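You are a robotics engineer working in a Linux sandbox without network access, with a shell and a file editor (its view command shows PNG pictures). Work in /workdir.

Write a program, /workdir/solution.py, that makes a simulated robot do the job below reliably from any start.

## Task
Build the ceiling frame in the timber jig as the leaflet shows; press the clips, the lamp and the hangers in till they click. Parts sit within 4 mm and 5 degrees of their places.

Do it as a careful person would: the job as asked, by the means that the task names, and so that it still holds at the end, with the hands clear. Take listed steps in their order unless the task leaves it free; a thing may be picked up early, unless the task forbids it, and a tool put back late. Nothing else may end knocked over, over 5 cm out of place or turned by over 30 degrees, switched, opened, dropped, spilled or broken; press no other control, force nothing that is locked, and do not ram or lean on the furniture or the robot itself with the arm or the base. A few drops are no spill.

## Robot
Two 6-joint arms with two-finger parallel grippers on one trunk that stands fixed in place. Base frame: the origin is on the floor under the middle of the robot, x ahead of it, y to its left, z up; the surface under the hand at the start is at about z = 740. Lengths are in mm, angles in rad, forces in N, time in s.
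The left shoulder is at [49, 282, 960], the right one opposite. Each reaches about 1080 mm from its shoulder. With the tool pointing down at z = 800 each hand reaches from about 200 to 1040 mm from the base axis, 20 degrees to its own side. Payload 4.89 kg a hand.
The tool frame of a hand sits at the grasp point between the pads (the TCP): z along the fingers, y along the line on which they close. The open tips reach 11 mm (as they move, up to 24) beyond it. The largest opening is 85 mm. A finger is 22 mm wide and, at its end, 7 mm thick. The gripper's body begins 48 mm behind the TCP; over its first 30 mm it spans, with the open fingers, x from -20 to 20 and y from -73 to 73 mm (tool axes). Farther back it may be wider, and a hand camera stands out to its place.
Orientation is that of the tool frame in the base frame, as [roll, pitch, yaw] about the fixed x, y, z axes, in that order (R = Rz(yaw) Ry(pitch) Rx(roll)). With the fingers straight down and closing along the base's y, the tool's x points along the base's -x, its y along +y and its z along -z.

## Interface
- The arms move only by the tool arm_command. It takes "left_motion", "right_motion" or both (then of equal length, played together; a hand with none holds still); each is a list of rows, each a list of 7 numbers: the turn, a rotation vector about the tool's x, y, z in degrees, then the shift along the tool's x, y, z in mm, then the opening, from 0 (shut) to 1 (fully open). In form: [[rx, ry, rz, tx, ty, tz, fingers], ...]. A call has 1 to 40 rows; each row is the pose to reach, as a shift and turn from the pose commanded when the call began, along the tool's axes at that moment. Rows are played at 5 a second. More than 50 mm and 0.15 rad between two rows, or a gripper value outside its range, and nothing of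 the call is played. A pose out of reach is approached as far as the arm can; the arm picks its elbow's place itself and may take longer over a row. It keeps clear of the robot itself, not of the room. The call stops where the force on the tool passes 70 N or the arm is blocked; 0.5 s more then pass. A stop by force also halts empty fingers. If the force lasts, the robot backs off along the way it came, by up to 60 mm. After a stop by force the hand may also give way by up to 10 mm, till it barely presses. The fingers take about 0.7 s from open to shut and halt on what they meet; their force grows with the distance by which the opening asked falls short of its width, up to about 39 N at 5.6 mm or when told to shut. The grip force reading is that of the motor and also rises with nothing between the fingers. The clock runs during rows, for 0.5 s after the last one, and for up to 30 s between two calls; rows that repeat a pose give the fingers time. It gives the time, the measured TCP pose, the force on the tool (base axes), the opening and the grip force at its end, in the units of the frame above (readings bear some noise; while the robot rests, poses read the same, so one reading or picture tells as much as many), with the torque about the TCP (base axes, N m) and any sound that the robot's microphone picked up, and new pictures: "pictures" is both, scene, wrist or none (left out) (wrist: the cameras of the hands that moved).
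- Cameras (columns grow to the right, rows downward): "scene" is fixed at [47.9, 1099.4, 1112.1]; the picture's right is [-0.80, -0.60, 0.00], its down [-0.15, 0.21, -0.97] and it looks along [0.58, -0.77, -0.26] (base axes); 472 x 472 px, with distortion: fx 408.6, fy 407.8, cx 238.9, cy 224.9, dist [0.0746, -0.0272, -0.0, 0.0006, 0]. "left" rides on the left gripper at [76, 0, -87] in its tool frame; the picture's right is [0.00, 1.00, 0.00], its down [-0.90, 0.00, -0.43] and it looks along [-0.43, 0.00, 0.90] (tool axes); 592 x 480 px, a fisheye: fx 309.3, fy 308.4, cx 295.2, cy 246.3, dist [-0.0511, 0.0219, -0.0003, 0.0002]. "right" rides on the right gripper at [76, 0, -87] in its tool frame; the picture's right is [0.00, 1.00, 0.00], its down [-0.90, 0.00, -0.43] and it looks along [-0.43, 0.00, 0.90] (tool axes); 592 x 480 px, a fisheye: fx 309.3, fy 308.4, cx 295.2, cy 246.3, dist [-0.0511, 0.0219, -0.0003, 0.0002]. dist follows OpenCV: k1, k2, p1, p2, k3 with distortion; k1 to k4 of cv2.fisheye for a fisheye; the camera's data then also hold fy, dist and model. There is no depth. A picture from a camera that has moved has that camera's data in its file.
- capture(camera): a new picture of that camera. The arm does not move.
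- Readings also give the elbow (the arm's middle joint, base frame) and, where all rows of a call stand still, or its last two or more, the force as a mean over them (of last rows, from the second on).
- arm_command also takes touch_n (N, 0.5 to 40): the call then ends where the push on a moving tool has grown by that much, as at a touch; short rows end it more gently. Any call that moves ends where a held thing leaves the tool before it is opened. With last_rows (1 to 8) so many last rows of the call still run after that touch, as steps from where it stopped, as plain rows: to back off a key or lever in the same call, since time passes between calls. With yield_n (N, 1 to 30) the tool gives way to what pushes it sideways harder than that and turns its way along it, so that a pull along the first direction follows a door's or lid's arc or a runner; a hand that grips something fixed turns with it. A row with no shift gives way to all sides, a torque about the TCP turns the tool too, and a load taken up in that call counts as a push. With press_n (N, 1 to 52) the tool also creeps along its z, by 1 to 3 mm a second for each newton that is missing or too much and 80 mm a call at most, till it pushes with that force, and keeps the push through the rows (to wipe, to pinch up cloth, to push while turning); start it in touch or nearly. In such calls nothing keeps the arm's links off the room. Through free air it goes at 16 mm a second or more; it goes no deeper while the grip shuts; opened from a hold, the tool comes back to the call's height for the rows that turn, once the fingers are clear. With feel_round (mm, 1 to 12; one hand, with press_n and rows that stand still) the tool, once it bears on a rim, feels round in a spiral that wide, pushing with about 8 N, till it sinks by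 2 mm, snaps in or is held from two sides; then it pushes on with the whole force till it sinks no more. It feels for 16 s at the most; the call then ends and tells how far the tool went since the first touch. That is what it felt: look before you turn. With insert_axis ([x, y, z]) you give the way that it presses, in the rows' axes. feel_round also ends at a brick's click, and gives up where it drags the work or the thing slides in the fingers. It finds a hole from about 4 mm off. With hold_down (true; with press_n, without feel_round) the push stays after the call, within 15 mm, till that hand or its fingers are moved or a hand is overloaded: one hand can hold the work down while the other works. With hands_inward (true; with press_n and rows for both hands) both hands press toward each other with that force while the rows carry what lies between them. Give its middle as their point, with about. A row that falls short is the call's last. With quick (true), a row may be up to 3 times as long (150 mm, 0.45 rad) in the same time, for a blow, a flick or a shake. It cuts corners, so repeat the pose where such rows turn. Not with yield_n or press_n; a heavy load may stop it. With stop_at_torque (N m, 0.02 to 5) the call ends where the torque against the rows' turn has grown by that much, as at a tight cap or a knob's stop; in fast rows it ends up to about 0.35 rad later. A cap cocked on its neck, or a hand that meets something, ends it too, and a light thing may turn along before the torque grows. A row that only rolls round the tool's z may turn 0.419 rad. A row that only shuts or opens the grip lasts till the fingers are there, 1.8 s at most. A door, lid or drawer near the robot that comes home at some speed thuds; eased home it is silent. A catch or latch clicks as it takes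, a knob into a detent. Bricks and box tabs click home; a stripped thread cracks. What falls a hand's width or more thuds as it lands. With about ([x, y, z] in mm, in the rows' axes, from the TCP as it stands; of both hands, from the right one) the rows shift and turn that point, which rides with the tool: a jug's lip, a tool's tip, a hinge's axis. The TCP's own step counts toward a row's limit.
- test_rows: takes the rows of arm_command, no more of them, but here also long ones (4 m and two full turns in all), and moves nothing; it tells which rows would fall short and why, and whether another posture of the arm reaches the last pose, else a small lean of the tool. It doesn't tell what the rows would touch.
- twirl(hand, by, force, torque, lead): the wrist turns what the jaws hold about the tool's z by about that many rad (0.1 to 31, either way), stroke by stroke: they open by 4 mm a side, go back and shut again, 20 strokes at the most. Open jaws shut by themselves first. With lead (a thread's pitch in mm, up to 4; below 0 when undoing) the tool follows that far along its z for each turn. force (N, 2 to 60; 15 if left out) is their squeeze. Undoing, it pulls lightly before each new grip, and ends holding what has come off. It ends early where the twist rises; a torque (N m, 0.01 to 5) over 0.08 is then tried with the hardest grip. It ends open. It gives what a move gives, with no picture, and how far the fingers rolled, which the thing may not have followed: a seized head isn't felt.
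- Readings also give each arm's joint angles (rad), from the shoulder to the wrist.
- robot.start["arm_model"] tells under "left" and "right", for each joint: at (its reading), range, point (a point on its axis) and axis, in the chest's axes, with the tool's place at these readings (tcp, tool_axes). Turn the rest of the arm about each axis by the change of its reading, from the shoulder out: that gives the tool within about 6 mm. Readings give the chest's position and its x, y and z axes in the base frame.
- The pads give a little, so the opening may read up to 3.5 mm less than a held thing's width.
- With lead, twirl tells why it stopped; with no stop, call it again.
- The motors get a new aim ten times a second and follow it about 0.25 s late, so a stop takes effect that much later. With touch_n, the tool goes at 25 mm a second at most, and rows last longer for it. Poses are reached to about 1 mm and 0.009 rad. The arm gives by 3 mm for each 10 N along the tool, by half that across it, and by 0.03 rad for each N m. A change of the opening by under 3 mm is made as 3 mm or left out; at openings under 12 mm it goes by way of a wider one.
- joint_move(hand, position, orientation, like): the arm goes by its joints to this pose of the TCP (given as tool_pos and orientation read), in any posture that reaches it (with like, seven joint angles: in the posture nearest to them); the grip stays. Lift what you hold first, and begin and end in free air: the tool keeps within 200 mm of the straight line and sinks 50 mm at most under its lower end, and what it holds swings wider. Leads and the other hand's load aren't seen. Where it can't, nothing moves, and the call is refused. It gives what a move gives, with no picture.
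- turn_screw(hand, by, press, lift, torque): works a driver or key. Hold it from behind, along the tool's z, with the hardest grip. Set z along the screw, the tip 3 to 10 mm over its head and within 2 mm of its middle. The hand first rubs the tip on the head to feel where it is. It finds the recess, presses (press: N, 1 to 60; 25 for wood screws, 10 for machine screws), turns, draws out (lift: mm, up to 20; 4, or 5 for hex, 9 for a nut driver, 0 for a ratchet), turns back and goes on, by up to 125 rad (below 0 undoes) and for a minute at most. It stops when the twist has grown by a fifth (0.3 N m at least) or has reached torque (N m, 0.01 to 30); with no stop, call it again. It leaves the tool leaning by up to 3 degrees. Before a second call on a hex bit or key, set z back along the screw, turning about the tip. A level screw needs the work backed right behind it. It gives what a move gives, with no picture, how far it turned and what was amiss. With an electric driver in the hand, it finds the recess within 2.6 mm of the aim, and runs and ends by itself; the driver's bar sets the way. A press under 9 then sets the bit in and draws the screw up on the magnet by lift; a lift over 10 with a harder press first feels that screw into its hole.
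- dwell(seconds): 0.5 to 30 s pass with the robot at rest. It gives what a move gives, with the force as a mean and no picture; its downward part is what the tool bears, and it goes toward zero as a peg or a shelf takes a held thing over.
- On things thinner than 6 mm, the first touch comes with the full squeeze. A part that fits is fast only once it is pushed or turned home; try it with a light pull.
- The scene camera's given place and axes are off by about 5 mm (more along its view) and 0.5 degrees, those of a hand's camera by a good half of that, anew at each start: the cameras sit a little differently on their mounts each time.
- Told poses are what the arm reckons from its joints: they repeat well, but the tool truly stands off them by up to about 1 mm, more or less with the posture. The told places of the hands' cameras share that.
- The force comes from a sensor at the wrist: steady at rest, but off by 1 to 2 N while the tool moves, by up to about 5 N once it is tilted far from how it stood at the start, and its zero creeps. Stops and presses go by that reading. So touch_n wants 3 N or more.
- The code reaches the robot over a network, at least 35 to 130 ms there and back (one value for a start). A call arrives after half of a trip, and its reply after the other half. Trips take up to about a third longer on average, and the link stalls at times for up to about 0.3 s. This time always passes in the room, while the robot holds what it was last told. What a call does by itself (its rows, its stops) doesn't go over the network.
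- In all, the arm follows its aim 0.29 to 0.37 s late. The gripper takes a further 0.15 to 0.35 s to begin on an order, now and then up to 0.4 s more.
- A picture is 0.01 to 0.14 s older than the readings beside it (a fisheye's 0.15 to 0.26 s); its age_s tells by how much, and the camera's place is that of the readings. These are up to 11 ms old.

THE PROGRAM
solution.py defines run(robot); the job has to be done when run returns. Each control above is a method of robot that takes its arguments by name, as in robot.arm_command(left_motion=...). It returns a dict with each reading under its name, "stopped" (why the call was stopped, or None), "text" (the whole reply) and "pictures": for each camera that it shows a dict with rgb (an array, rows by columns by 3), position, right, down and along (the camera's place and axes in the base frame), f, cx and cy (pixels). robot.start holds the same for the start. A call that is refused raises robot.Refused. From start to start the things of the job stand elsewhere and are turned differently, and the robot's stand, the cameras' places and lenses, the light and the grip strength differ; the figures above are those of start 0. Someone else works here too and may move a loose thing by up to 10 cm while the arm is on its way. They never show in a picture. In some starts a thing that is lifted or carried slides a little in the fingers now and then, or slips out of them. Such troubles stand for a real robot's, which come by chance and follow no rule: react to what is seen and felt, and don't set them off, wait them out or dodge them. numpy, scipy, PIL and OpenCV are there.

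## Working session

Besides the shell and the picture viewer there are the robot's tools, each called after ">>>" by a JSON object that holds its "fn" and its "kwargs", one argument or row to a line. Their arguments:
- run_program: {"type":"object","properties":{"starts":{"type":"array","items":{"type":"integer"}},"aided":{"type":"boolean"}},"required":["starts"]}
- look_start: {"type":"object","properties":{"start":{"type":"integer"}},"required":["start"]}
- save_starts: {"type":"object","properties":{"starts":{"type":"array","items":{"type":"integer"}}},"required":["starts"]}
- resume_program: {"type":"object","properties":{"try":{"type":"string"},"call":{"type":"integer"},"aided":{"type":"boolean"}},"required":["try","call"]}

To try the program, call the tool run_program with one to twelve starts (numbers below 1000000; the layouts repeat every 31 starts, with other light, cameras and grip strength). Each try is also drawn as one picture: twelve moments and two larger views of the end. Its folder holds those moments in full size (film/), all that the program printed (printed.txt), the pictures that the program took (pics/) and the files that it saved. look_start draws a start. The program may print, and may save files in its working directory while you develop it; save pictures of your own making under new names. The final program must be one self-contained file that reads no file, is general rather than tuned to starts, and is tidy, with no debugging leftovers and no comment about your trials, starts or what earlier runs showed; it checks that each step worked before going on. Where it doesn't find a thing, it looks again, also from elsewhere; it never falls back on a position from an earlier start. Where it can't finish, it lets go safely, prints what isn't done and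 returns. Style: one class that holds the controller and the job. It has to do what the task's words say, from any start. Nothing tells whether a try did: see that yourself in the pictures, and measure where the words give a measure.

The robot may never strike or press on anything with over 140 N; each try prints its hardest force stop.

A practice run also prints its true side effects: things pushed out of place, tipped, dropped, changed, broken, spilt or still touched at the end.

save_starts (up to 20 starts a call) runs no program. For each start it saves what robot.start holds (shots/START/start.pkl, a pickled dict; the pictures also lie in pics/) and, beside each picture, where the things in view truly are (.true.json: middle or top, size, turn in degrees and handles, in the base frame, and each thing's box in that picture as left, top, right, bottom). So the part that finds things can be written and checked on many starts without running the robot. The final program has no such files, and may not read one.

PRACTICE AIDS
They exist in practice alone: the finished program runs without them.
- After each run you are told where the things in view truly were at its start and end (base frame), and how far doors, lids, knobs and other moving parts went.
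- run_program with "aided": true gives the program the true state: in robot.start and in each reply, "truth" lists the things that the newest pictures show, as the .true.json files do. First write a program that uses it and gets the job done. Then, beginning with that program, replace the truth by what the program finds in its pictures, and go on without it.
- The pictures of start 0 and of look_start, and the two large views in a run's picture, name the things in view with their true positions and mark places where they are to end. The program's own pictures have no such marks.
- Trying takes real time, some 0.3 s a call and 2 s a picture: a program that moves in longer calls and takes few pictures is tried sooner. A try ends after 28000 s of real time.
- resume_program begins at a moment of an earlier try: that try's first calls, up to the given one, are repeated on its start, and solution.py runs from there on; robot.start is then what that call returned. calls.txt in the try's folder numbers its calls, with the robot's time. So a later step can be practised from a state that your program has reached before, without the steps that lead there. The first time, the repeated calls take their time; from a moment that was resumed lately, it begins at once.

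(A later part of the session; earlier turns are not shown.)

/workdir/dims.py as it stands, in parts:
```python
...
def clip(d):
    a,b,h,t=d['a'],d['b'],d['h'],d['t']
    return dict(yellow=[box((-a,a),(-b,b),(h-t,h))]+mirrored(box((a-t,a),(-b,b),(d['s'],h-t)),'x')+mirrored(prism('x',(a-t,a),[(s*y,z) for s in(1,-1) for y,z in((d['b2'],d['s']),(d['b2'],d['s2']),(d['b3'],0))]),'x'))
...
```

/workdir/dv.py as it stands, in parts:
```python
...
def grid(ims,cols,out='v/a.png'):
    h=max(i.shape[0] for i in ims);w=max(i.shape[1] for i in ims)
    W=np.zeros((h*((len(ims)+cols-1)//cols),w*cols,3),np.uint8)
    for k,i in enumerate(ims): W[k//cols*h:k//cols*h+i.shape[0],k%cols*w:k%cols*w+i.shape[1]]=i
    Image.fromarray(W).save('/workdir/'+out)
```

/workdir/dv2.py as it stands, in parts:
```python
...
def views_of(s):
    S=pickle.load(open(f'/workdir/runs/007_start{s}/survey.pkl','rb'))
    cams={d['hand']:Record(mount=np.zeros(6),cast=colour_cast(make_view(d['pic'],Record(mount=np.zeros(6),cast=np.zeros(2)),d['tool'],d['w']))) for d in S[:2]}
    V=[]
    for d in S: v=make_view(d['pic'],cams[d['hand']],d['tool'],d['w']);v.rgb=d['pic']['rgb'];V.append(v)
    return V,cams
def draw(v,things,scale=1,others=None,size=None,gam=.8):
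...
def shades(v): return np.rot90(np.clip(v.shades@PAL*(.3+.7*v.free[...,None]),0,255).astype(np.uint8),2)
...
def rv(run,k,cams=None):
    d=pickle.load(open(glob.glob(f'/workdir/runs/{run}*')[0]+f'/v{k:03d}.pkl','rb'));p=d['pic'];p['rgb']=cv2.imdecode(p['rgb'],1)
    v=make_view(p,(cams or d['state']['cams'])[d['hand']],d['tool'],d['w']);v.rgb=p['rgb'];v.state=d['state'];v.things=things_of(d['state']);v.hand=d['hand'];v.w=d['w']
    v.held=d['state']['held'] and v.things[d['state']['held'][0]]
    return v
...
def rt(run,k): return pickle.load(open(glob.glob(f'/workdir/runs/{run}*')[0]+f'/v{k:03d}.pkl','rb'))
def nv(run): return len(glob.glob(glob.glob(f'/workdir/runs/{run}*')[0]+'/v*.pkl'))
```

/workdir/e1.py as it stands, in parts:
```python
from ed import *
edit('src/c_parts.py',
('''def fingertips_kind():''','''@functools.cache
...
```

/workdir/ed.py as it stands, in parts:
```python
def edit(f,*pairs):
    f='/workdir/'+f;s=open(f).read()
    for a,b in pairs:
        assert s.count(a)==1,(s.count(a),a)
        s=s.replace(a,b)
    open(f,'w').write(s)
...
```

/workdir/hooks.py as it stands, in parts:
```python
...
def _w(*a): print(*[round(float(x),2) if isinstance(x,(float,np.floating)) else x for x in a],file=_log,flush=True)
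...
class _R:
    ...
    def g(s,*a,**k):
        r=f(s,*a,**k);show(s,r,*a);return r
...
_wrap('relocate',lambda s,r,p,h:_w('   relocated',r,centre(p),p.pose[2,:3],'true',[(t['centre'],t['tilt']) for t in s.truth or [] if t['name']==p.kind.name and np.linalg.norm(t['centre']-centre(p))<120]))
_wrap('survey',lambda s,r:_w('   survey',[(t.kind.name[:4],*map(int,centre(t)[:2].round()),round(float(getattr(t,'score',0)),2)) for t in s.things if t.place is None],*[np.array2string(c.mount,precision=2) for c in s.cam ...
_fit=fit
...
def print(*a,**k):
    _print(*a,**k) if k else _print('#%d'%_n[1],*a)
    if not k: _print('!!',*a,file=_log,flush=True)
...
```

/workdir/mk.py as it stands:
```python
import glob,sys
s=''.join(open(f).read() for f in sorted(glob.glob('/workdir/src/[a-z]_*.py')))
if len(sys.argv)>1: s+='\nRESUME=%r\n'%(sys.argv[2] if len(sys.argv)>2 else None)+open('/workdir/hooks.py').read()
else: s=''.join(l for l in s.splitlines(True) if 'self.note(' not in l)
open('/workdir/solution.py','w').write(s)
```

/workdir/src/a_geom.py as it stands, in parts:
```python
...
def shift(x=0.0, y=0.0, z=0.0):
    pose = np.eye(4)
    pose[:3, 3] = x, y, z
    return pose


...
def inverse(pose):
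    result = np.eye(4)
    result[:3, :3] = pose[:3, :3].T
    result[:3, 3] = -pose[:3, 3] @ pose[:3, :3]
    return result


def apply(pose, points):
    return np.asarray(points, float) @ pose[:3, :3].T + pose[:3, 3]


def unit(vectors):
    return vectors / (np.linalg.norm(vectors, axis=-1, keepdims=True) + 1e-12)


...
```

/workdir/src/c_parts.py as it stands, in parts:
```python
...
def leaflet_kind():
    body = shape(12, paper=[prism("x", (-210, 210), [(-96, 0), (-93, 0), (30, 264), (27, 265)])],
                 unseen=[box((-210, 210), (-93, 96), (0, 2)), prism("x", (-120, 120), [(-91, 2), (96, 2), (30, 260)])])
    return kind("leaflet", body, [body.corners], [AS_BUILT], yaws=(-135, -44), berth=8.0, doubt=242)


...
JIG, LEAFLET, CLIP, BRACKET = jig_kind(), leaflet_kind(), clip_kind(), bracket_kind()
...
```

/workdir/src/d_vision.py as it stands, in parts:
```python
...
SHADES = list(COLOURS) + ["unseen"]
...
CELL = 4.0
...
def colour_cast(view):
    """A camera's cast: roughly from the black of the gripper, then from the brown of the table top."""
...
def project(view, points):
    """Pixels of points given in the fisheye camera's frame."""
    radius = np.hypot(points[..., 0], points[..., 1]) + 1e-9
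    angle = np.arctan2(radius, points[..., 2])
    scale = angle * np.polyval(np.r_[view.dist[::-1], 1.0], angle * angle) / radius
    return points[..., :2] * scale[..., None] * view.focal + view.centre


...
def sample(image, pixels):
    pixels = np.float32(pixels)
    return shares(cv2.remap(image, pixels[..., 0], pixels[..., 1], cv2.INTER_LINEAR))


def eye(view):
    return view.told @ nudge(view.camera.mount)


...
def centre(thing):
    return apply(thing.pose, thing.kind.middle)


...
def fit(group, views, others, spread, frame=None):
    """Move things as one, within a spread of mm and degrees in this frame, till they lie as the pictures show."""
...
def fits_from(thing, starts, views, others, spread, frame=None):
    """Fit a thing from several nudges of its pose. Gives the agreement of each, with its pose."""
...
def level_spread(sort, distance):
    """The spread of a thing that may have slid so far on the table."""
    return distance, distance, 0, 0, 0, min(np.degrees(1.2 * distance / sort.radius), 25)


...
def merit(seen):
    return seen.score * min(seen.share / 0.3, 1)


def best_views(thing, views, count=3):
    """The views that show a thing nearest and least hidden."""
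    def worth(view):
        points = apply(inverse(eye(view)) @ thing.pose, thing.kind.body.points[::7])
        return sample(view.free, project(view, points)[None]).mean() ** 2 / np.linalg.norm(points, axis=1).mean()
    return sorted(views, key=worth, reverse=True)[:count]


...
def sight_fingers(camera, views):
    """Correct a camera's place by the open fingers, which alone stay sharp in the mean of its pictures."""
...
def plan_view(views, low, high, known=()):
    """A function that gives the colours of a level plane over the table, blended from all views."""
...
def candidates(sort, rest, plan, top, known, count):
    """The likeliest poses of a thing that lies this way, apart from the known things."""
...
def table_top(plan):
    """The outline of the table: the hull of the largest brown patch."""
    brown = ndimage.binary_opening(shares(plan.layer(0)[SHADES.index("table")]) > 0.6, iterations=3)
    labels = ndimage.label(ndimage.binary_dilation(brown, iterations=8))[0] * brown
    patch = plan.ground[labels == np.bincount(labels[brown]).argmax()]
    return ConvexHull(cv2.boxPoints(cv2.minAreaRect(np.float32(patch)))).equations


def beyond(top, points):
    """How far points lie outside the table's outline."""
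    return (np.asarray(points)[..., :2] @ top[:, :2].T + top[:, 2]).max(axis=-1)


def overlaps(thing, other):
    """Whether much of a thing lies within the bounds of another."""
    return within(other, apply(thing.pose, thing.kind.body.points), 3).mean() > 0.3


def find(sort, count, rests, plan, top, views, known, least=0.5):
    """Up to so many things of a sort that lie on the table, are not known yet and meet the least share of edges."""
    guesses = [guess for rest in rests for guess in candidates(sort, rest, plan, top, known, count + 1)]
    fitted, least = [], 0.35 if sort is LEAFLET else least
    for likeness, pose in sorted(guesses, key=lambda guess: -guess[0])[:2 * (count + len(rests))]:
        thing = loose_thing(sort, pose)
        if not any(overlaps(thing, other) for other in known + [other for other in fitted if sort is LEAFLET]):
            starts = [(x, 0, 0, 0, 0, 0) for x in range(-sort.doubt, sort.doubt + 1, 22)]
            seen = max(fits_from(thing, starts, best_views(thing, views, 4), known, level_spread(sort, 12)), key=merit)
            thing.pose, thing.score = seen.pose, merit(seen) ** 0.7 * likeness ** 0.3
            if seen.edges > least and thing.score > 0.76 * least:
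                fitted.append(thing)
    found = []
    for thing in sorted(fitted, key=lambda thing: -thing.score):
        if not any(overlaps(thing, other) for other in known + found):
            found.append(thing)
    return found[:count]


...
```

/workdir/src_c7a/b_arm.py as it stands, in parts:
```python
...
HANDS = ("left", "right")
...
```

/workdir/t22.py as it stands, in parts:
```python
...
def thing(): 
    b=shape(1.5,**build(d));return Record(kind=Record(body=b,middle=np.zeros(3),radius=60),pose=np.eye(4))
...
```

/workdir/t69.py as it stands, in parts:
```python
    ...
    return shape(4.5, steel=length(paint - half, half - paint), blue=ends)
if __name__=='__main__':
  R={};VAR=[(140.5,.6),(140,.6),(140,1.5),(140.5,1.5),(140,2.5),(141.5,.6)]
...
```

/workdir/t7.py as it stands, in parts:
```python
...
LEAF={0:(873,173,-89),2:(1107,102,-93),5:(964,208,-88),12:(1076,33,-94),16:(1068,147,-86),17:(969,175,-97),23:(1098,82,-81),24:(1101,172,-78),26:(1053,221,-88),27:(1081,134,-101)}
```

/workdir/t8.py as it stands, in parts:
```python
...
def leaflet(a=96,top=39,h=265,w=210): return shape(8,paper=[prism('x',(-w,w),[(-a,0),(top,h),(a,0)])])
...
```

>>> {"fn": "run_program", "kwargs": {
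  "starts": [124,126,128,129,130,131],
  "aided": true
}}

```text
start 124: the program ran to its end; ended at 627 s after 271 calls; force stops 0; side effects: none; picture: runs/020_start124/film.png
truly, at the start (base frame, mm): long channel middle [884.0, 568.0, 753.0], turned 109.0 degrees; blue-ended channel middle [616.0, 589.0, 753.0], turned 136.0 degrees; long channel middle [570.0, 414.0, 753.0], turned 1.0 degrees; blue-ended channel middle [583.0, -120.0, 753.0], turned 177.0 degrees; lamp bracket middle [652.0, -261.0, 753.0], turned 99.0 degrees; cross clip middle [430.0, -210.0, 760.0], turned -1.0 degrees; cross clip middle [447.0, -391.0, 760.0], turned 167.0 degrees; ceiling hanger middle [605.0, 326.0, 756.0], turned -15.0 degrees; cross clip middle [519.0, -254.0, 760.0], turned -70.0 degrees; cross clip middle [625.0, -390.0, 760.0], turned 84.0 degrees; ceiling hanger middle [812.0, -113.0, 756.0], turned -12.0 degrees; spot lamp middle [795.0, -327.0, 767.0], turned 83.0 degrees; leaflet middle [873.0, 173.0, 873.0], turned -89.0 degrees
truly, at the end (base frame, mm): long channel middle [655.0, 100.0, 765.0], turned -90.0 degrees; blue-ended channel middle [584.0, 25.0, 792.0], turned 0.0 degrees; long channel middle [515.0, 100.0, 765.0], turned -90.0 degrees; blue-ended channel middle [584.0, 175.0, 792.0], turned -180.0 degrees; lamp bracket middle [585.0, 101.0, 783.0], turned -90.0 degrees; cross clip middle [515.0, 25.0, 788.0], turned 90.0 degrees; cross clip middle [655.0, 175.0, 788.0], turned -90.0 degrees; ceiling hanger middle [584.0, 25.0, 852.0], turned -180.0 degrees; cross clip middle [655.0, 25.0, 788.0], turned 90.0 degrees; cross clip middle [515.0, 175.0, 788.0], turned 90.0 degrees; ceiling hanger middle [584.0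, 175.0, 852.0], turned -180.0 degrees; spot lamp middle [585.0, 101.0, 795.0], turned -165.0 degrees
#217 ceiling hanger: the part is not where it was; looking again

start 126: the program ran to its end; ended at 694 s after 290 calls; force stops 0; side effects: none; picture: runs/020_start126/film.png
truly, at the start (base frame, mm): long channel middle [777.0, 322.0, 753.0], turned -1.0 degrees; blue-ended channel middle [853.0, 595.0, 753.0], turned 105.0 degrees; long channel middle [759.0, 418.0, 753.0], turned -1.0 degrees; blue-ended channel middle [738.0, -122.0, 753.0], turned -1.0 degrees; lamp bracket middle [886.0, -267.0, 753.0], turned -112.0 degrees; cross clip middle [815.0, -438.0, 760.0], turned 12.0 degrees; cross clip middle [653.0, -207.0, 760.0], turned -19.0 degrees; ceiling hanger middle [1038.0, 385.0, 756.0], turned 177.0 degrees; cross clip middle [645.0, -309.0, 760.0], turned -75.0 degrees; cross clip middle [748.0, -279.0, 760.0], turned 67.0 degrees; ceiling hanger middle [1016.0, -258.0, 756.0], turned -55.0 degrees; spot lamp middle [934.0, -108.0, 767.0], turned 130.0 degrees
truly, at the end (base frame, mm): long channel middle [855.0, 100.0, 765.0], turned -90.0 degrees; blue-ended channel middle [786.0, 175.0, 792.0], turned 180.0 degrees; long channel middle [715.0, 100.0, 765.0], turned 90.0 degrees; blue-ended channel middle [785.0, 25.0, 792.0], turned 0.0 degrees; lamp bracket middle [785.0, 100.0, 783.0], turned -90.0 degrees; cross clip middle [715.0, 25.0, 788.0], turned 90.0 degrees; cross clip middle [715.0, 175.0, 788.0], turned 90.0 degrees; ceiling hanger middle [785.0, 25.0, 852.0], turned -180.0 degrees; cross clip middle [855.0, 175.0, 788.0], turned -90.0 degrees; cross clip middle [855.0, 25.0, 788.0], turned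 90.0 degrees; ceiling hanger middle [786.0, 175.0, 852.0], turned -180.0 degrees; spot lamp middle [785.0, 100.0, 795.0], turned -143.0 degrees

start 128: the program ran to its end; ended at 528 s after 255 calls; force stops 0; side effects: none; picture: runs/020_start128/film.png
truly, at the start (base frame, mm): long channel middle [798.0, 321.0, 753.0], turned -5.0 degrees; blue-ended channel middle [755.0, 612.0, 753.0], turned -86.0 degrees; long channel middle [820.0, 426.0, 753.0], turned -3.0 degrees; blue-ended channel middle [757.0, -141.0, 753.0], turned 171.0 degrees; lamp bracket middle [970.0, -170.0, 753.0], turned 127.0 degrees; cross clip middle [702.0, -253.0, 760.0], turned -176.0 degrees; cross clip middle [759.0, -420.0, 760.0], turned 162.0 degrees; ceiling hanger middle [1048.0, 537.0, 756.0], turned -124.0 degrees; cross clip middle [1011.0, -310.0, 760.0], turned -163.0 degrees; cross clip middle [849.0, -279.0, 760.0], turned -104.0 degrees; ceiling hanger middle [960.0, -426.0, 756.0], turned 114.0 degrees; spot lamp middle [661.0, -371.0, 767.0], turned -50.0 degrees
truly, at the end (base frame, mm): long channel middle [904.0, 100.0, 765.0], turned -90.0 degrees; blue-ended channel middle [834.0, 174.0, 792.0], turned 180.0 degrees; long channel middle [765.0, 100.0, 765.0], turned -90.0 degrees; blue-ended channel middle [834.0, 25.0, 792.0], turned -180.0 degrees; lamp bracket middle [835.0, 100.0, 783.0], turned -90.0 degrees; cross clip middle [765.0, 175.0, 788.0], turned -90.0 degrees; cross clip middle [905.0, 25.0, 788.0], turned 90.0 degrees; ceiling hanger middle [834.0, 174.0, 852.0], turned 180.0 degrees; cross clip middle [904.0, 175.0, 788.0], turned -90.0 degrees; cross clip middle [765.0, 25.0, 788.0], turned -90.0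 degrees; ceiling hanger middle [834.0, 25.0, 852.0], turned -180.0 degrees; spot lamp middle [835.0, 100.0, 795.0], turned -151.0 degrees

start 129: the program ran to its end; ended at 596 s after 266 calls; force stops 0; side effects: none; picture: runs/020_start129/film.png
truly, at the start (base frame, mm): long channel middle [651.0, 361.0, 753.0], turned 1.0 degrees; blue-ended channel middle [607.0, 647.0, 753.0], turned -54.0 degrees; long channel middle [593.0, 457.0, 753.0], turned -1.0 degrees; blue-ended channel middle [609.0, -76.0, 753.0], turned -1.0 degrees; lamp bracket middle [705.0, -177.0, 753.0], turned -92.0 degrees; cross clip middle [513.0, -322.0, 760.0], turned -53.0 degrees; cross clip middle [613.0, -352.0, 760.0], turned 39.0 degrees; ceiling hanger middle [831.0, 574.0, 756.0], turned 6.0 degrees; cross clip middle [571.0, -212.0, 760.0], turned -71.0 degrees; cross clip middle [920.0, -208.0, 760.0], turned -79.0 degrees; ceiling hanger middle [817.0, 121.0, 756.0], turned 78.0 degrees; spot lamp middle [720.0, -287.0, 767.0], turned -51.0 degrees; leaflet middle [964.0, 208.0, 873.0], turned -88.0 degrees
truly, at the end (base frame, mm): long channel middle [565.0, 150.0, 765.0], turned 90.0 degrees; blue-ended channel middle [635.0, 75.0, 792.0], turned 0.0 degrees; long channel middle [705.0, 150.0, 765.0], turned 90.0 degrees; blue-ended channel middle [635.0, 226.0, 792.0], turned 0.0 degrees; lamp bracket middle [634.0, 150.0, 783.0], turned -90.0 degrees; cross clip middle [705.0, 225.0, 788.0], turned -90.0 degrees; cross clip middle [565.0, 225.0, 788.0], turned 90.0 degrees; ceiling hanger middle [635.0, 226.0, 852.0], turned 0.0 degrees; cross clip middle [705.0, 75.0, 788.0], turned -90.0 degrees; cross clip middle [565.0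, 75.0, 788.0], turned -90.0 degrees; ceiling hanger middle [635.0, 75.0, 852.0], turned -180.0 degrees; spot lamp middle [634.0, 150.0, 795.0], turned -165.0 degrees
#92 cross clip: the part slipped out of the fingers; looking again

start 130: the program ran to its end; ended at 559 s after 247 calls; force stops 0; side effects: none; picture: runs/020_start130/film.png
truly, at the start (base frame, mm): long channel middle [736.0, 373.0, 753.0], turned 3.0 degrees; blue-ended channel middle [674.0, 660.0, 753.0], turned 51.0 degrees; long channel middle [816.0, 470.0, 753.0], turned 179.0 degrees; blue-ended channel middle [702.0, -70.0, 753.0], turned -3.0 degrees; lamp bracket middle [872.0, -215.0, 753.0], turned 104.0 degrees; cross clip middle [769.0, -363.0, 760.0], turned -156.0 degrees; cross clip middle [678.0, -265.0, 760.0], turned 38.0 degrees; ceiling hanger middle [878.0, 627.0, 756.0], turned -110.0 degrees; cross clip middle [644.0, -158.0, 760.0], turned -85.0 degrees; cross clip middle [667.0, -384.0, 760.0], turned 71.0 degrees; ceiling hanger middle [757.0, -216.0, 756.0], turned 77.0 degrees; spot lamp middle [577.0, -254.0, 767.0], turned 108.0 degrees
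truly, at the end (base frame, mm): long channel middle [665.0, 150.0, 765.0], turned 90.0 degrees; blue-ended channel middle [735.0, 75.0, 792.0], turned 0.0 degrees; long channel middle [805.0, 150.0, 765.0], turned 90.0 degrees; blue-ended channel middle [734.0, 225.0, 792.0], turned 0.0 degrees; lamp bracket middle [736.0, 150.0, 783.0], turned 90.0 degrees; cross clip middle [805.0, 225.0, 788.0], turned 90.0 degrees; cross clip middle [665.0, 225.0, 788.0], turned -90.0 degrees; ceiling hanger middle [734.0, 225.0, 852.0], turned -180.0 degrees; cross clip middle [665.0, 75.0, 788.0], turned -90.0 degrees; cross clip middle [805.0, 75.0, 788.0], turned 91.0 degrees; ceiling hanger middle [735.0, 75.0, 852.0], turned 180.0 degrees; spot lamp middle [736.0, 150.0, 795.0], turned -150.0 degrees
#39 long channel: the part is not where it was; looking again

start 131: the program ran to its end; ended at 524 s after 242 calls; force stops 0; side effects: none; picture: runs/020_start131/film.png
truly, at the start (base frame, mm): long channel middle [631.0, 267.0, 753.0], turned -3.0 degrees; blue-ended channel middle [651.0, 540.0, 753.0], turned 176.0 degrees; long channel middle [654.0, 377.0, 753.0], turned 169.0 degrees; blue-ended channel middle [632.0, -175.0, 753.0], turned -5.0 degrees; lamp bracket middle [747.0, -275.0, 753.0], turned -87.0 degrees; cross clip middle [566.0, -374.0, 760.0], turned -83.0 degrees; cross clip middle [552.0, -480.0, 760.0], turned 6.0 degrees; ceiling hanger middle [872.0, 293.0, 756.0], turned -57.0 degrees; cross clip middle [633.0, -273.0, 760.0], turned -100.0 degrees; cross clip middle [731.0, -417.0, 760.0], turned -114.0 degrees; ceiling hanger middle [858.0, -249.0, 756.0], turned 108.0 degrees; spot lamp middle [919.0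, -386.0, 767.0], turned 49.0 degrees
truly, at the end (base frame, mm): long channel middle [615.0, 50.0, 765.0], turned 90.0 degrees; blue-ended channel middle [685.0, -25.0, 792.0], turned 180.0 degrees; long channel middle [756.0, 50.0, 765.0], turned 90.0 degrees; blue-ended channel middle [684.0, 125.0, 792.0], turned 0.0 degrees; lamp bracket middle [686.0, 50.0, 783.0], turned -90.0 degrees; cross clip middle [756.0, -25.0, 788.0], turned -90.0 degrees; cross clip middle [756.0, 125.0, 788.0], turned -90.0 degrees; ceiling hanger middle [685.0, -25.0, 852.0], turned -180.0 degrees; cross clip middle [615.0, -25.0, 788.0], turned -90.0 degrees; cross clip middle [616.0, 125.0, 788.0], turned -90.0 degrees; ceiling hanger middle [684.0, 125.0, 852.0], turned 180.0 degrees; spot lamp middle [686.0, 50.0, 795.0], turned -165.0 degrees
```

```bash
cd /workdir && python st.py 020; grep -h "inhand" runs/020*/log.txt | wc -l
```

```text
('cross clip', "'snap'") 24
('spot lamp', "'snap'") 6
('ceiling hanger', "'snap'") 12
long channel 12 max [0.5 0.8 0.3] edges [0.94 0.95 0.96] {1: 11, 2: 1} close [0.24 0.95 0.99] F 8
blue-ended channel 12 max [0.7 0.7 0.3] edges [0.94 0.94 0.95] {1: 12} close [0.96 0.97 0.98] F 3
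cross clip 24 max [0.8 0.6 0.4] edges [0.93 0.94 0.97] {1: 24} close [0.91 0.94 0.95] F 29
lamp bracket 6 max [1.1 1.  0.7] edges [0.76 0.76 0.8 ] {1: 6} close [0.83 0.83 0.86] F 2
spot lamp 6 max [0.9 0.5 0. ] edges [0.64 0.65 0.67] {1: 6} close [0.55 0.6  0.66] F 27
ceiling hanger 12 max [1.2 0.6 0.3] edges [0.66 0.68 0.78] {1: 12} close [0.12 0.79 0.87] F 28
152
```

View /workdir/runs/020_start129/film.png

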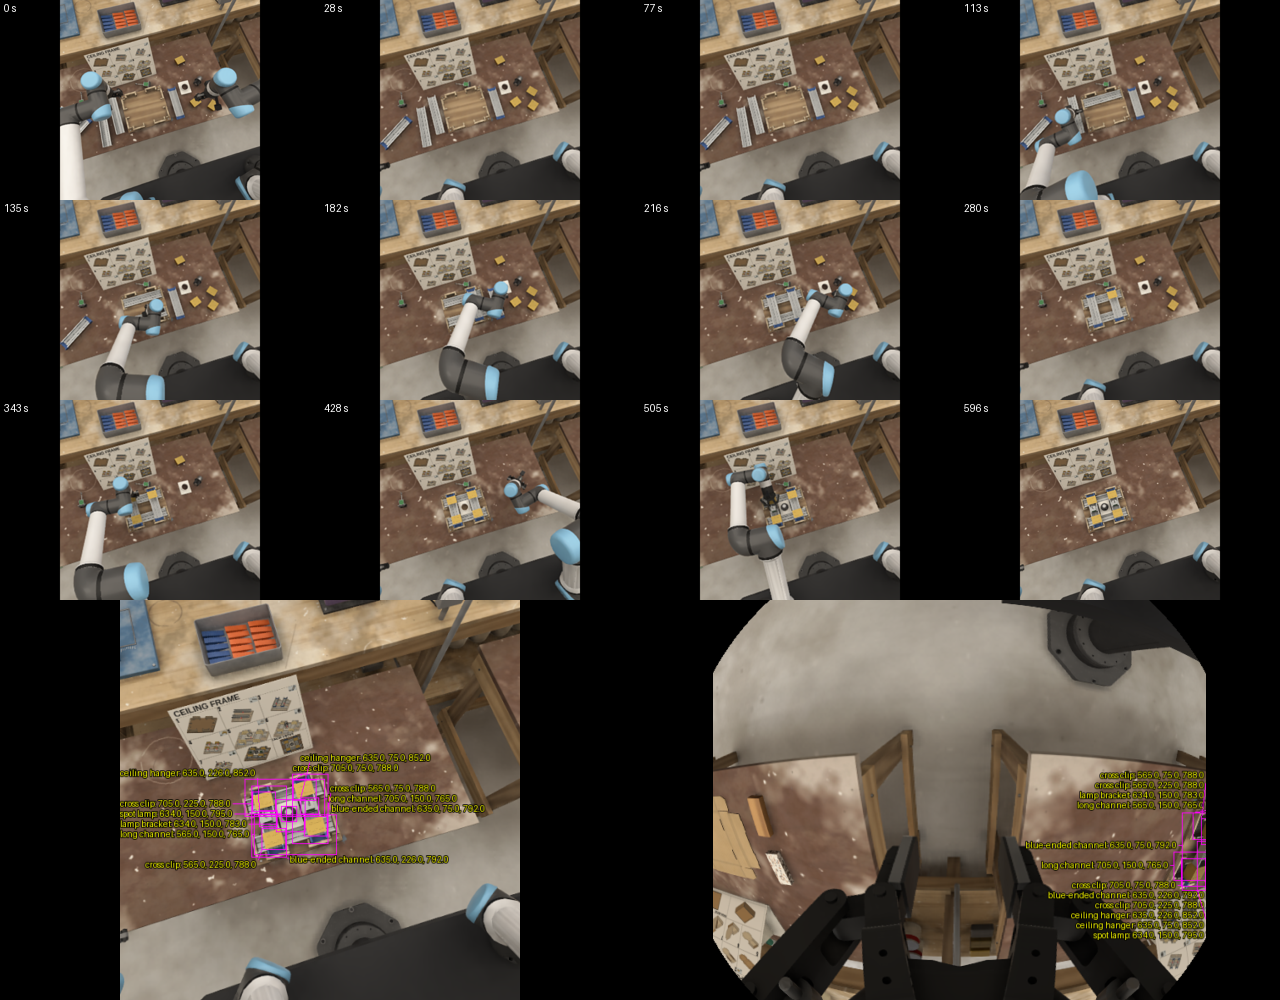

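```bash
cd /workdir && export OMP_NUM_THREADS=1 OPENBLAS_NUM_THREADS=1 && cat > t72.py <<'EOF'
from dv2 import *
runs={}
for r in sorted(glob.glob('runs/01[6-9]*')+glob.glob('runs/02*')):
    if nv(r[5:])>20: runs[int(r.split('start')[1])%31]=r[5:]
ims=[];print(sorted(runs))
for L,run in sorted(runs.items()):
    leaf=[t for t in rv(run,8).things if t.kind is LEAFLET][0]
    u,w=np.meshgrid(np.linspace(-210,210,420),np.linspace(1,0,292))
    P=apply(leaf.pose,np.dstack([u,-96+123*w,265*w]))
    if P[0,0,1]<P[0,-1,1]: P=P[:,::-1]
    acc=np.zeros(u.shape+(3,));best=np.zeros(u.shape)
    for k in range(0,nv(run),1):
        d=rt(run,k)
        if k>7 and (d['state']['held'] or d['tool'][2,3]<860): continue
        v=rv(run,k);loc=apply(inverse(eye(v)),P);px=project(v,loc)
        face=np.abs(unit(loc)@(inverse(eye(v))@leaf.pose)[:3,:3]@unit(np.array([0,-265,123.])))
        q=sample(v.free,px)*face/np.linalg.norm(loc,axis=2)**2;m=q>best;acc[m]=sample(np.float32(v.rgb),px)[m];best[m]=q[m]
    im=np.clip(acc*200/np.percentile(acc,85),0,255).astype(np.uint8)[175:,210:].copy();cv2.putText(im,str(L),(2,14),0,.5,(255,0,0),2);ims.append(cv2.resize(im,None,fx=1.4,fy=1.4))
grid(ims,6)
EOF
python - < t72.py
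```

```text
[0, 1, 2, 3, 4, 5, 6, 7, 12, 14, 15, 16, 17, 18, 19, 20, 21, 22, 23, 24, 25, 26, 27, 28, 29, 30]
```

View /workdir/v/a.png

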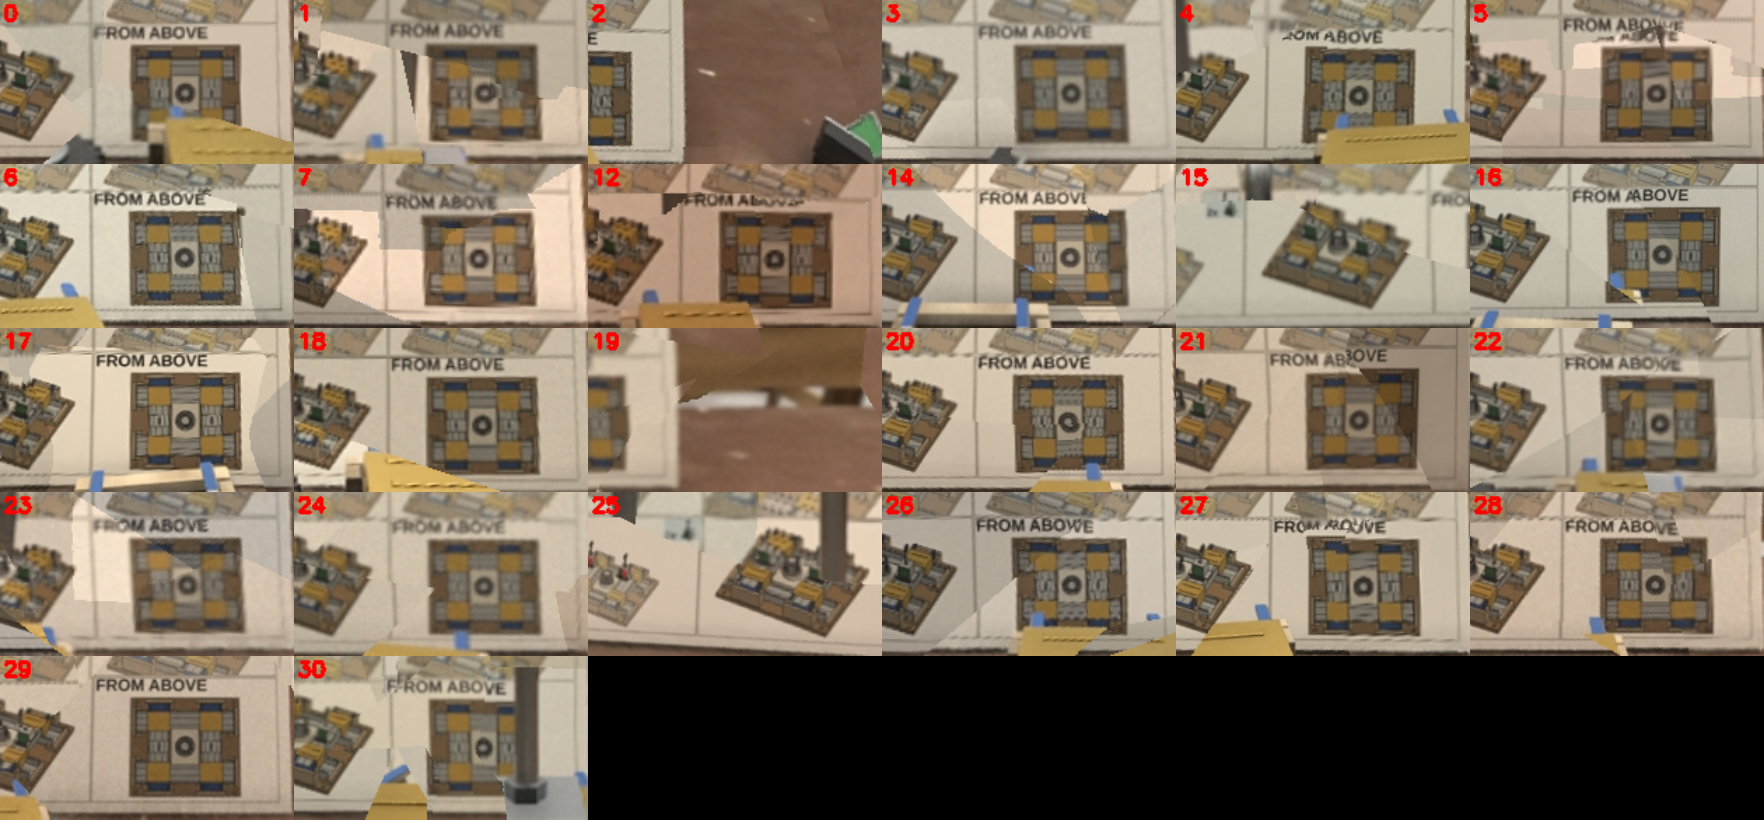

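```bash
cd /workdir && export OMP_NUM_THREADS=1 OPENBLAS_NUM_THREADS=1 && cat > t73.py <<'EOF'
from dv2 import *
ims=[]
for run in ('020_start126','017_start77','017_start81','019_start118'):
    S=rv(run,8);c=S.state['cams'];V=[rv(run,k,c) for k in range(8)];leaf=[t for t in S.things if t.kind is LEAFLET][0];O=[t for t in S.things if t is not leaf]
    B=best_views(leaf,V,4);print(run,centre(leaf),[V.index(b) if 0 else [b is v for v in V].index(True) for b in B])
    for x in (-140,0,140):
        for name,W in(('best',B),('all',V)):
            s=fits_from(leaf,[(x,0,0,0,0,0)],W,O,level_spread(LEAFLET,12))[0];print('   ',x,name,'e%.2f c%.2f sh%.2f n%d merit %.2f'%(s.edges,s.colours,s.share,s.count,merit(s)),end='')
        print()
    if len(ims)<8: ims+=[draw(V[k],[leaf],.75,O) for k in (0,3,5,6)]
grid(ims,4)
EOF
python - < t73.py
```

```text
020_start126 [1110.    -40.57  872.5 ] [6, 3, 5, 7]
    -140 best e0.70 c0.93 sh0.44 n223 merit 0.81    -140 all e0.71 c0.93 sh0.44 n333 merit 0.81
    0 best e0.43 c0.65 sh0.39 n222 merit 0.53    0 all e0.46 c0.63 sh0.38 n374 merit 0.54
    140 best e0.34 c0.46 sh0.65 n326 merit 0.40    140 all e0.31 c0.41 sh0.65 n427 merit 0.36
017_start77 [1185.09  293.93  872.5 ] [3, 2, 6, 1]
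    -140 best e0.31 c0.50 sh0.58 n254 merit 0.39    -140 all e0.32 c0.49 sh0.58 n294 merit 0.39
    0 best e0.45 c0.52 sh0.63 n261 merit 0.48    0 all e0.46 c0.57 sh0.61 n379 merit 0.51
    140 best e0.56 c0.83 sh0.42 n148 merit 0.68    140 all e0.60 c0.81 sh0.42 n242 merit 0.70
017_start81 [1135.71  -81.37  872.5 ] [6, 3, 5, 7]
    -140 best e0.68 c0.90 sh0.37 n181 merit 0.78    -140 all e0.66 c0.90 sh0.37 n324 merit 0.77
    0 best e0.48 c0.60 sh0.51 n281 merit 0.53    0 all e0.45 c0.60 sh0.51 n461 merit 0.52
    140 best e0.33 c0.49 sh0.52 n267 merit 0.41    140 all e0.34 c0.50 sh0.52 n399 merit 0.41
019_start118 [1171.87  192.27  872.5 ] [3, 6, 7, 5]
    -140 best e0.36 c0.73 sh0.39 n229 merit 0.51    -140 all e0.24 c0.45 sh0.51 n375 merit 0.33
    0 best e0.50 c0.71 sh0.48 n249 merit 0.60    0 all e0.45 c0.65 sh0.48 n298 merit 0.54
    140 best e0.36 c0.64 sh0.49 n176 merit 0.48    140 all e0.38 c0.67 sh0.49 n229 merit 0.51
```

```bash
cd /workdir && export OMP_NUM_THREADS=1 OPENBLAS_NUM_THREADS=1 && grep -n "sort.doubt" -B3 -A6 src/d_vision.py | head -30; cat > t74.py <<'EOF'
from dv2 import *
def leafs(run):
    S=rv(run,8);c=S.state['cams'];V=[rv(run,k,c) for k in range(8)];leaf=[t for t in S.things if t.kind is LEAFLET][0];jig=S.things[0]
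    plan=plan_view(V,(250,-800),(1500,1000));top=table_top(plan);out=[run[4:],centre(leaf)[:2].round()]
    G=sorted(candidates(LEAFLET,LEAFLET.rests[0],plan,top,[jig],2),key=lambda g:-g[0])
    for like,pose in G[:3]:
        t=Record(kind=LEAFLET,pose=pose);out.append('\n    %.2f'%like)
        for r in range(4):
            out.append('(%.0f %.0f %.0f)'%(*centre(t)[:2],np.degrees(np.arctan2(t.pose[1,0],t.pose[0,0]))))
            if r==3: break
            s=max(fits_from(t,[(x,0,0,0,0,0) for x in range(-242,243,22)],best_views(t,V,4),[jig],level_spread(LEAFLET,12)),key=merit);t.pose=s.pose;out.append('%.2f'%merit(s))
    print(*out,flush=True)
for run in sys.argv[1:]: leafs(run)
EOF
python t74.py 020_start126 017_start77 & python t74.py 017_start81 019_start118; wait
```

```text
481-    for likeness, pose in sorted(guesses, key=lambda guess: -guess[0])[:2 * (count + len(rests))]:
482-        thing = loose_thing(sort, pose)
483-        if not any(overlaps(thing, other) for other in known + [other for other in fitted if sort is LEAFLET]):
484:            starts = [(x, 0, 0, 0, 0, 0) for x in range(-sort.doubt, sort.doubt + 1, 22)]
485-            seen = max(fits_from(thing, starts, best_views(thing, views, 4), known, level_spread(sort, 12)), key=merit)
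486-            thing.pose, thing.score = seen.pose, merit(seen) ** 0.7 * likeness ** 0.3
487-            if seen.edges > least and thing.score > 0.76 * least:
488-                fitted.append(thing)
489-    found = []
490-    for thing in sorted(fitted, key=lambda thing: -thing.score):
start81 [1136.  -81.] 
    0.54 (1134 96 -90) 0.71 (1137 -77 -92) 0.75 (1141 62 -92) 0.72 (1141 64 -92) 
    0.39 (1230 112 -82) 0.51 (1238 45 -83) 0.53 (1237 43 -83) 0.50 (1237 42 -83)
start126 [1110.  -41.] 
    0.52 (1106 144 -90) 0.75 (1109 103 -92) 0.83 (1111 102 -93) 0.84 (1111 102 -93) 
    0.40 (918 708 -90) 0.56 (918 959 -90) 0.51 (919 960 -90) 0.52 (919 960 -90)
start118 [1172.  192.] 
    0.56 (1170 100 -98) 0.73 (1182 156 -95) 0.78 (1172 42 -95) 0.83 (1172 41 -95) 
    0.37 (986 748 -112) 0.38 (952 664 -112) 0.35 (964 692 -113) 0.38 (959 676 -113)
start77 [1185.  294.] 
    0.55 (1182 224 -82) 0.63 (1189 181 -83) 0.74 (1189 181 -85) 0.94 (1191 180 -86) 
    0.43 (834 792 -128) 0.37 (941 930 -127) 0.41 (1049 1070 -127) 0.43 (1036 1052 -127) 
    0.36 (834 792 -82) 0.40 (805 1010 -83) 0.46 (779 1227 -83) 0.45 (780 1226 -82)
```

```bash
cd /workdir && export OMP_NUM_THREADS=1 OPENBLAS_NUM_THREADS=1 && cat > t75.py <<'EOF'
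from dv2 import *
def centred(leaflet,views):
    along,height=np.meshgrid(np.arange(-520,521,4.0),np.arange(4,100,4.0))
    points=apply(leaflet.pose,np.dstack([along,height*123/265-96,height]))
    paper=seen=0
    for view in views:
        local=apply(inverse(eye(view)),points);pixels=project(view,local)
        weight=sample(view.free,pixels)*(400/np.linalg.norm(local,axis=2))**2
        paper=paper+(weight*sample(view.shades[...,SHADES.index('paper')].copy(),pixels)).sum(axis=0);seen=seen+weight.sum(axis=0)
    fill=ndimage.uniform_filter1d(paper/(seen+1e-3),105,mode='constant')
    return leaflet.pose@shift(along[0,fill.argmax()]),fill.max()
def yaw(t): return '(%.0f %.0f %.0f)'%(*centre(t)[:2],np.degrees(np.arctan2(t.pose[1,0],t.pose[0,0])))
def leafs(run):
    if '_' in run: c={h:Record(mount=np.zeros(6),cast=colour_cast(rv(run,k))) for h,k in zip(HANDS,(0,4))};V=[rv(run,k,c) for k in range(8)];L=int(run.split('start')[1])%31
    else: L=int(run);V,c=views_of(L)
    for m in c.values(): sight_fingers(m,V)
    plan=plan_view(V,(250,-800),(1500,1000));top=table_top(plan);out=['%2d'%L]
    jig=find(JIG,1,JIG.rests,plan,top,V,[],.35)
    G=sorted(candidates(LEAFLET,LEAFLET.rests[0],plan,top,jig,2),key=lambda g:-g[0])
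    like,pose=G[0];t=Record(kind=LEAFLET,pose=pose);out+=['%.2f/%.2f'%(like,G[1][0] if len(G)>1 else 0),yaw(t)]
    for r in range(2):
        t.pose,f=centred(t,V);out.append('fill%.2f %.0f'%(f,centre(t)[1]))
        s=max(fits_from(t,[(x,0,0,0,0,0) for x in (-22,0,22)],best_views(t,V,4),jig,level_spread(LEAFLET,12)),key=merit);t.pose=s.pose;out+=[yaw(t),'e%.2f m%.2f'%(s.edges,merit(s))]
    print(*out,LEAF.get(L,''),flush=True)
if __name__=='__main__':
  for run in sys.argv[1:]: leafs(run)
EOF
python t75.py 020_start124 019_start94 020_start126 016_start65 020_start128 020_start129 020_start130 020_start131 8 9 10 11 019_start105 13 016_start76 017_start77 > o1 & python t75.py 017_start78 018_start110 018_start111 017_start81 018_start113 016_start83 019_start115 018_start116 019_start117 019_start118 019_start119 017_start89 018_start152 016_start91 016_start92 017_start64 > o2; wait; cat o1 o2
```

```text
 0 0.61/0.47 (870 160 -90) fill0.70 168 (874 173 -89) e0.49 m0.65 fill0.73 169 (875 173 -89) e0.50 m0.66 (873, 173, -89)
 1 0.56/0.47 (1026 148 -82) fill0.72 104 (1034 104 -83) e0.65 m0.78 fill0.73 104 (1035 104 -84) e0.68 m0.80 
 2 0.54/0.40 (1106 192 -90) fill0.68 100 (1110 103 -92) e0.59 m0.70 fill0.71 99 (1111 102 -92) e0.63 m0.74 (1107, 102, -93)
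 3 0.57/0.42 (1046 48 -90) fill0.65 24 (1056 23 -90) e0.56 m0.71 fill0.73 23 (1059 23 -90) e0.63 m0.76 
 4 0.54/0.48 (1146 148 -105) fill0.64 136 (1156 162 -103) e0.48 m0.62 fill0.68 138 (1157 163 -102) e0.70 m0.82 
 5 0.61/0.52 (962 204 -90) fill0.70 204 (966 206 -88) e0.57 m0.72 fill0.73 206 (966 207 -88) e0.58 m0.72 (964, 208, -88)
 6 0.55/0.44 (1062 132 -98) fill0.68 73 (1061 71 -96) e0.63 m0.75 fill0.72 71 (1061 72 -96) e0.64 m0.76 
 7 0.54/0.43 (1022 24 -82) fill0.69 -8 (1028 -7 -85) e0.55 m0.73 fill0.72 -7 (1029 -7 -86) e0.65 m0.81 
 8 0.63/0.32 (1174 80 -90) fill0.64 80 (1183 83 -89) e0.57 m0.65 fill0.73 83 (1187 84 -88) e0.82 m0.91 
16 0.57/0.42 (1066 148 -90) fill0.69 148 (1068 146 -88) e0.67 m0.75 fill0.72 146 (1070 147 -87) e0.70 m0.82 (1068, 147, -86)
17 0.59/0.49 (962 172 -98) fill0.67 176 (969 176 -97) e0.73 m0.82 fill0.72 172 (969 175 -97) e0.72 m0.82 (969, 175, -97)
18 0.61/0.39 (1082 32 -90) fill0.68 0 (1091 -1 -90) e0.73 m0.85 fill0.75 -1 (1092 -1 -90) e0.73 m0.85 
19 0.52/0.37 (1134 84 -90) fill0.68 68 (1136 66 -91) e0.54 m0.60 fill0.70 66 (1137 66 -92) e0.56 m0.64 
20 0.63/0.56 (1110 196 -90) fill0.66 196 (1120 196 -89) e0.88 m0.93 fill0.74 196 (1121 196 -89) e0.87 m0.93 
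21 0.58/0.42 (1066 152 -98) fill0.71 156 (1072 154 -95) e0.82 m0.88 fill0.75 154 (1073 154 -95) e0.82 m0.89 
22 0.60/0.43 (1110 52 -82) fill0.70 40 (1119 38 -82) e0.57 m0.69 fill0.74 38 (1121 37 -82) e0.58 m0.71 
23 0.58/0.43 (1086 104 -82) fill0.68 84 (1098 82 -81) e0.68 m0.78 fill0.73 82 (1098 82 -81) e0.71 m0.80 (1098, 82, -81)
24 0.55/0.39 (1098 184 -75) fill0.68 172 (1103 174 -77) e0.85 m0.91 fill0.71 174 (1104 174 -77) e0.86 m0.92 (1101, 172, -78)
25 0.56/0.37 (1166 100 -98) fill0.69 37 (1169 54 -95) e0.77 m0.82 fill0.74 42 (1168 41 -95) e0.80 m0.83 
26 0.63/0.46 (1046 216 -90) fill0.67 220 (1054 220 -88) e0.74 m0.82 fill0.72 220 (1054 220 -88) e0.74 m0.82 (1053, 221, -88)
27 0.53/0.43 (1098 236 -98) fill0.70 137 (1081 135 -100) e0.69 m0.78 fill0.71 135 (1080 135 -101) e0.88 m0.83 (1081, 134, -101)
28 0.58/0.42 (1106 192 -90) fill0.68 176 (1110 176 -92) e0.74 m0.82 fill0.72 176 (1110 176 -92) e0.74 m0.84 
29 0.52/0.40 (1082 208 -90) fill0.66 104 (1093 106 -90) e0.45 m0.64 fill0.72 106 (1094 106 -90) e0.56 m0.73 
30 0.60/0.55 (974 132 -90) fill0.72 144 (979 145 -89) e0.70 m0.80 fill0.75 145 (979 145 -88) e0.72 m0.81 
 2 0.54/0.41 (1106 196 -90) fill0.68 100 (1110 104 -93) e0.81 m0.85 fill0.71 100 (1109 101 -93) e0.80 m0.83 (1107, 102, -93)Traceback (most recent call last):
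  File "/workdir/t75.py", line 26, in <module>
    for run in sys.argv[1:]: leafs(run)
                             ~~~~~^^^^^
  File "/workdir/t75.py", line 15, in leafs
    else: L=int(run);V,c=views_of(L)
                         ~~~~~~~~^^^
  File "/workdir/dv2.py", line 7, in views_of
    S=pickle.load(open(f'/workdir/runs/007_start{s}/survey.pkl','rb'))
                  ~~~~^^^^^^^^^^^^^^^^^^^^^^^^^^^^^^^^^^^^^^^^^^^^^^^
FileNotFoundError: [Errno 2] No such file or directory: '/workdir/runs/007_start9/survey.pkl'
```

```bash
cd /workdir && export OMP_NUM_THREADS=1 OPENBLAS_NUM_THREADS=1 && python - <<'EOF'
from ed import *
edit('src/c_parts.py',('berth=8.0, doubt=242)','berth=8.0, doubt=22)'))
edit('src/d_vision.py',('''def find(sort, count,''','''def centre_leaflet(leaflet, views):
    """Slide the leaflet along its length to where paper fills the foot of its face; its print misleads a fit."""
    along, height = np.meshgrid(np.arange(-520, 521, CELL), np.arange(CELL, 100, CELL))
    points = apply(leaflet.pose, np.dstack([along, 0.464 * height - 96, height]))
    paper = total = 0
    for view in views:
        local = apply(inverse(eye(view)), points)
        pixels = project(view, local)
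        weights = sample(view.free, pixels) * (400 / np.linalg.norm(local, axis=2)) ** 2
        paper += (weights * sample(view.shades, pixels)[..., SHADES.index("paper")]).sum(axis=0)
        total += weights.sum(axis=0)
    length = np.ptp(LEAFLET.body.corners[:, 0])
    filled = ndimage.uniform_filter1d(paper / (total + 1e-3), round(length / CELL), mode="constant")
    leaflet.pose = leaflet.pose @ shift(along[0, filled.argmax()])


def find(sort, count,'''),
('''            starts = [(x, 0, 0, 0, 0, 0) for x in range(-sort.doubt, sort.doubt + 1, 22)]
''','''            for _ in range(2 if sort is LEAFLET else 0):
                centre_leaflet(thing, views)
                fit([thing], best_views(thing, views, 4), known, level_spread(sort, 14))
            starts = [(x, 0, 0, 0, 0, 0) for x in {-sort.doubt, 0, sort.doubt}]
'''),
('''        if not any(overlaps(thing, other) for other in known + [other for other in fitted if sort is LEAFLET]):''','''        if not any(overlaps(thing, other) for other in known):'''))
EOF
cat > t76.py <<'EOF'
from t75 import *
import dv2
def leafs(run):
    if '_' in run: c={h:Record(mount=np.zeros(6),cast=colour_cast(rv(run,k))) for h,k in zip(HANDS,(0,4))};V=[rv(run,k,c) for k in range(8)];L=int(run.split('start')[1])%31
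    else: L=int(run);V,c=views_of(L)
    for m in c.values(): sight_fingers(m,V)
    plan=plan_view(V,(250,-800),(1500,1000));top=table_top(plan);out=['%2d'%L]
    jig=find(JIG,1,JIG.rests,plan,top,V,[],.35)
    for t in find(LEAFLET,2,LEAFLET.rests,plan,top,V,jig,.35): out+=[yaw(t),'%.2f'%t.score]
    print(*out,LEAF.get(L,''),flush=True)
for run in sys.argv[1:]: leafs(run)
EOF
ls runs | grep 007 | tr '\n' ' '; python t76.py 020_start124 019_start94 020_start126 016_start65 020_start128 020_start129 020_start130 020_start131 8 10 019_start105 016_start76 017_start77 016_start90 017_start121 > o1 & python t76.py 017_start78 018_start110 018_start111 017_start81 018_start113 016_start83 019_start115 018_start116 019_start117 019_start118 019_start119 017_start89 018_start152 016_start91 016_start92 017_start64 > o2; wait; cat o1 o2
```

```text
007_start0 007_start12 007_start16 007_start17 007_start19 007_start2 007_start23 007_start24 007_start26 007_start27 007_start5 007_start8  0 (874 173 -89) 0.64 (873, 173, -89)
 1 (1035 104 -84) 0.72 
 2 (1111 103 -92) 0.67 (1107, 102, -93)
 3 (1059 23 -90) 0.70 
 4 (1161 160 -104) 0.60 
 5 (966 206 -88) 0.68 (964, 208, -88)
 6 (1061 72 -96) 0.69 
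 7 (1029 -7 -86) 0.71 
 8 (1188 84 -88) 0.81 
16 (1070 147 -86) 0.75 (1068, 147, -86)
17 (969 176 -97) 0.74 (969, 175, -97)
18 (1092 -1 -90) 0.77 
19 (1138 65 -92) 0.61 
20 (1121 196 -89) 0.83 
21 (1073 154 -95) 0.79 
22 (1121 38 -82) 0.68 
23 (1098 82 -81) 0.72 (806 1008 -90) 0.50 (1098, 82, -81)
24 (1104 174 -77) 0.79 (799 1010 -89) 0.53 (1101, 172, -78)
25 (1168 40 -95) 0.73 (963 649 -106) 0.38 
26 (1054 220 -88) 0.76 (1053, 221, -88)
27 (1080 135 -101) 0.72 (1081, 134, -101)
28 (1110 176 -93) 0.75 
29 (1095 106 -90) 0.65 
30 (979 145 -88) 0.74 
 2 (1109 101 -93) 0.72 (1107, 102, -93)Traceback (most recent call last):
  File "/workdir/t76.py", line 11, in <module>
    for run in sys.argv[1:]: leafs(run)
                             ~~~~~^^^^^
  File "/workdir/t76.py", line 5, in leafs
    else: L=int(run);V,c=views_of(L)
                         ~~~~~~~~^^^
  File "/workdir/dv2.py", line 7, in views_of
    S=pickle.load(open(f'/workdir/runs/007_start{s}/survey.pkl','rb'))
                  ~~~~^^^^^^^^^^^^^^^^^^^^^^^^^^^^^^^^^^^^^^^^^^^^^^^
FileNotFoundError: [Errno 2] No such file or directory: '/workdir/runs/007_start10/survey.pkl'
```

```bash
cd /workdir && python - <<'EOF'
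from ed import *
edit('src/d_vision.py',('for x in {-sort.doubt, 0, sort.doubt}]','for x in range(-sort.doubt, sort.doubt + 1, 22)]'),
('if seen.edges > least and thing.score > 0.76 * least:','if seen.edges > least and thing.score > 0.76 * least and beyond(top, centre(thing)) < 0:'))
edit('hooks.py',("_w('   survey',[","_w('   survey',np.round(centre(s.things[1])),round(np.degrees(np.arctan2(*s.things[1].pose[1::-1,0]))),["))
EOF
python mk.py dev && python -c "import solution" && rm -f log.txt
```

```text
(no output)
```

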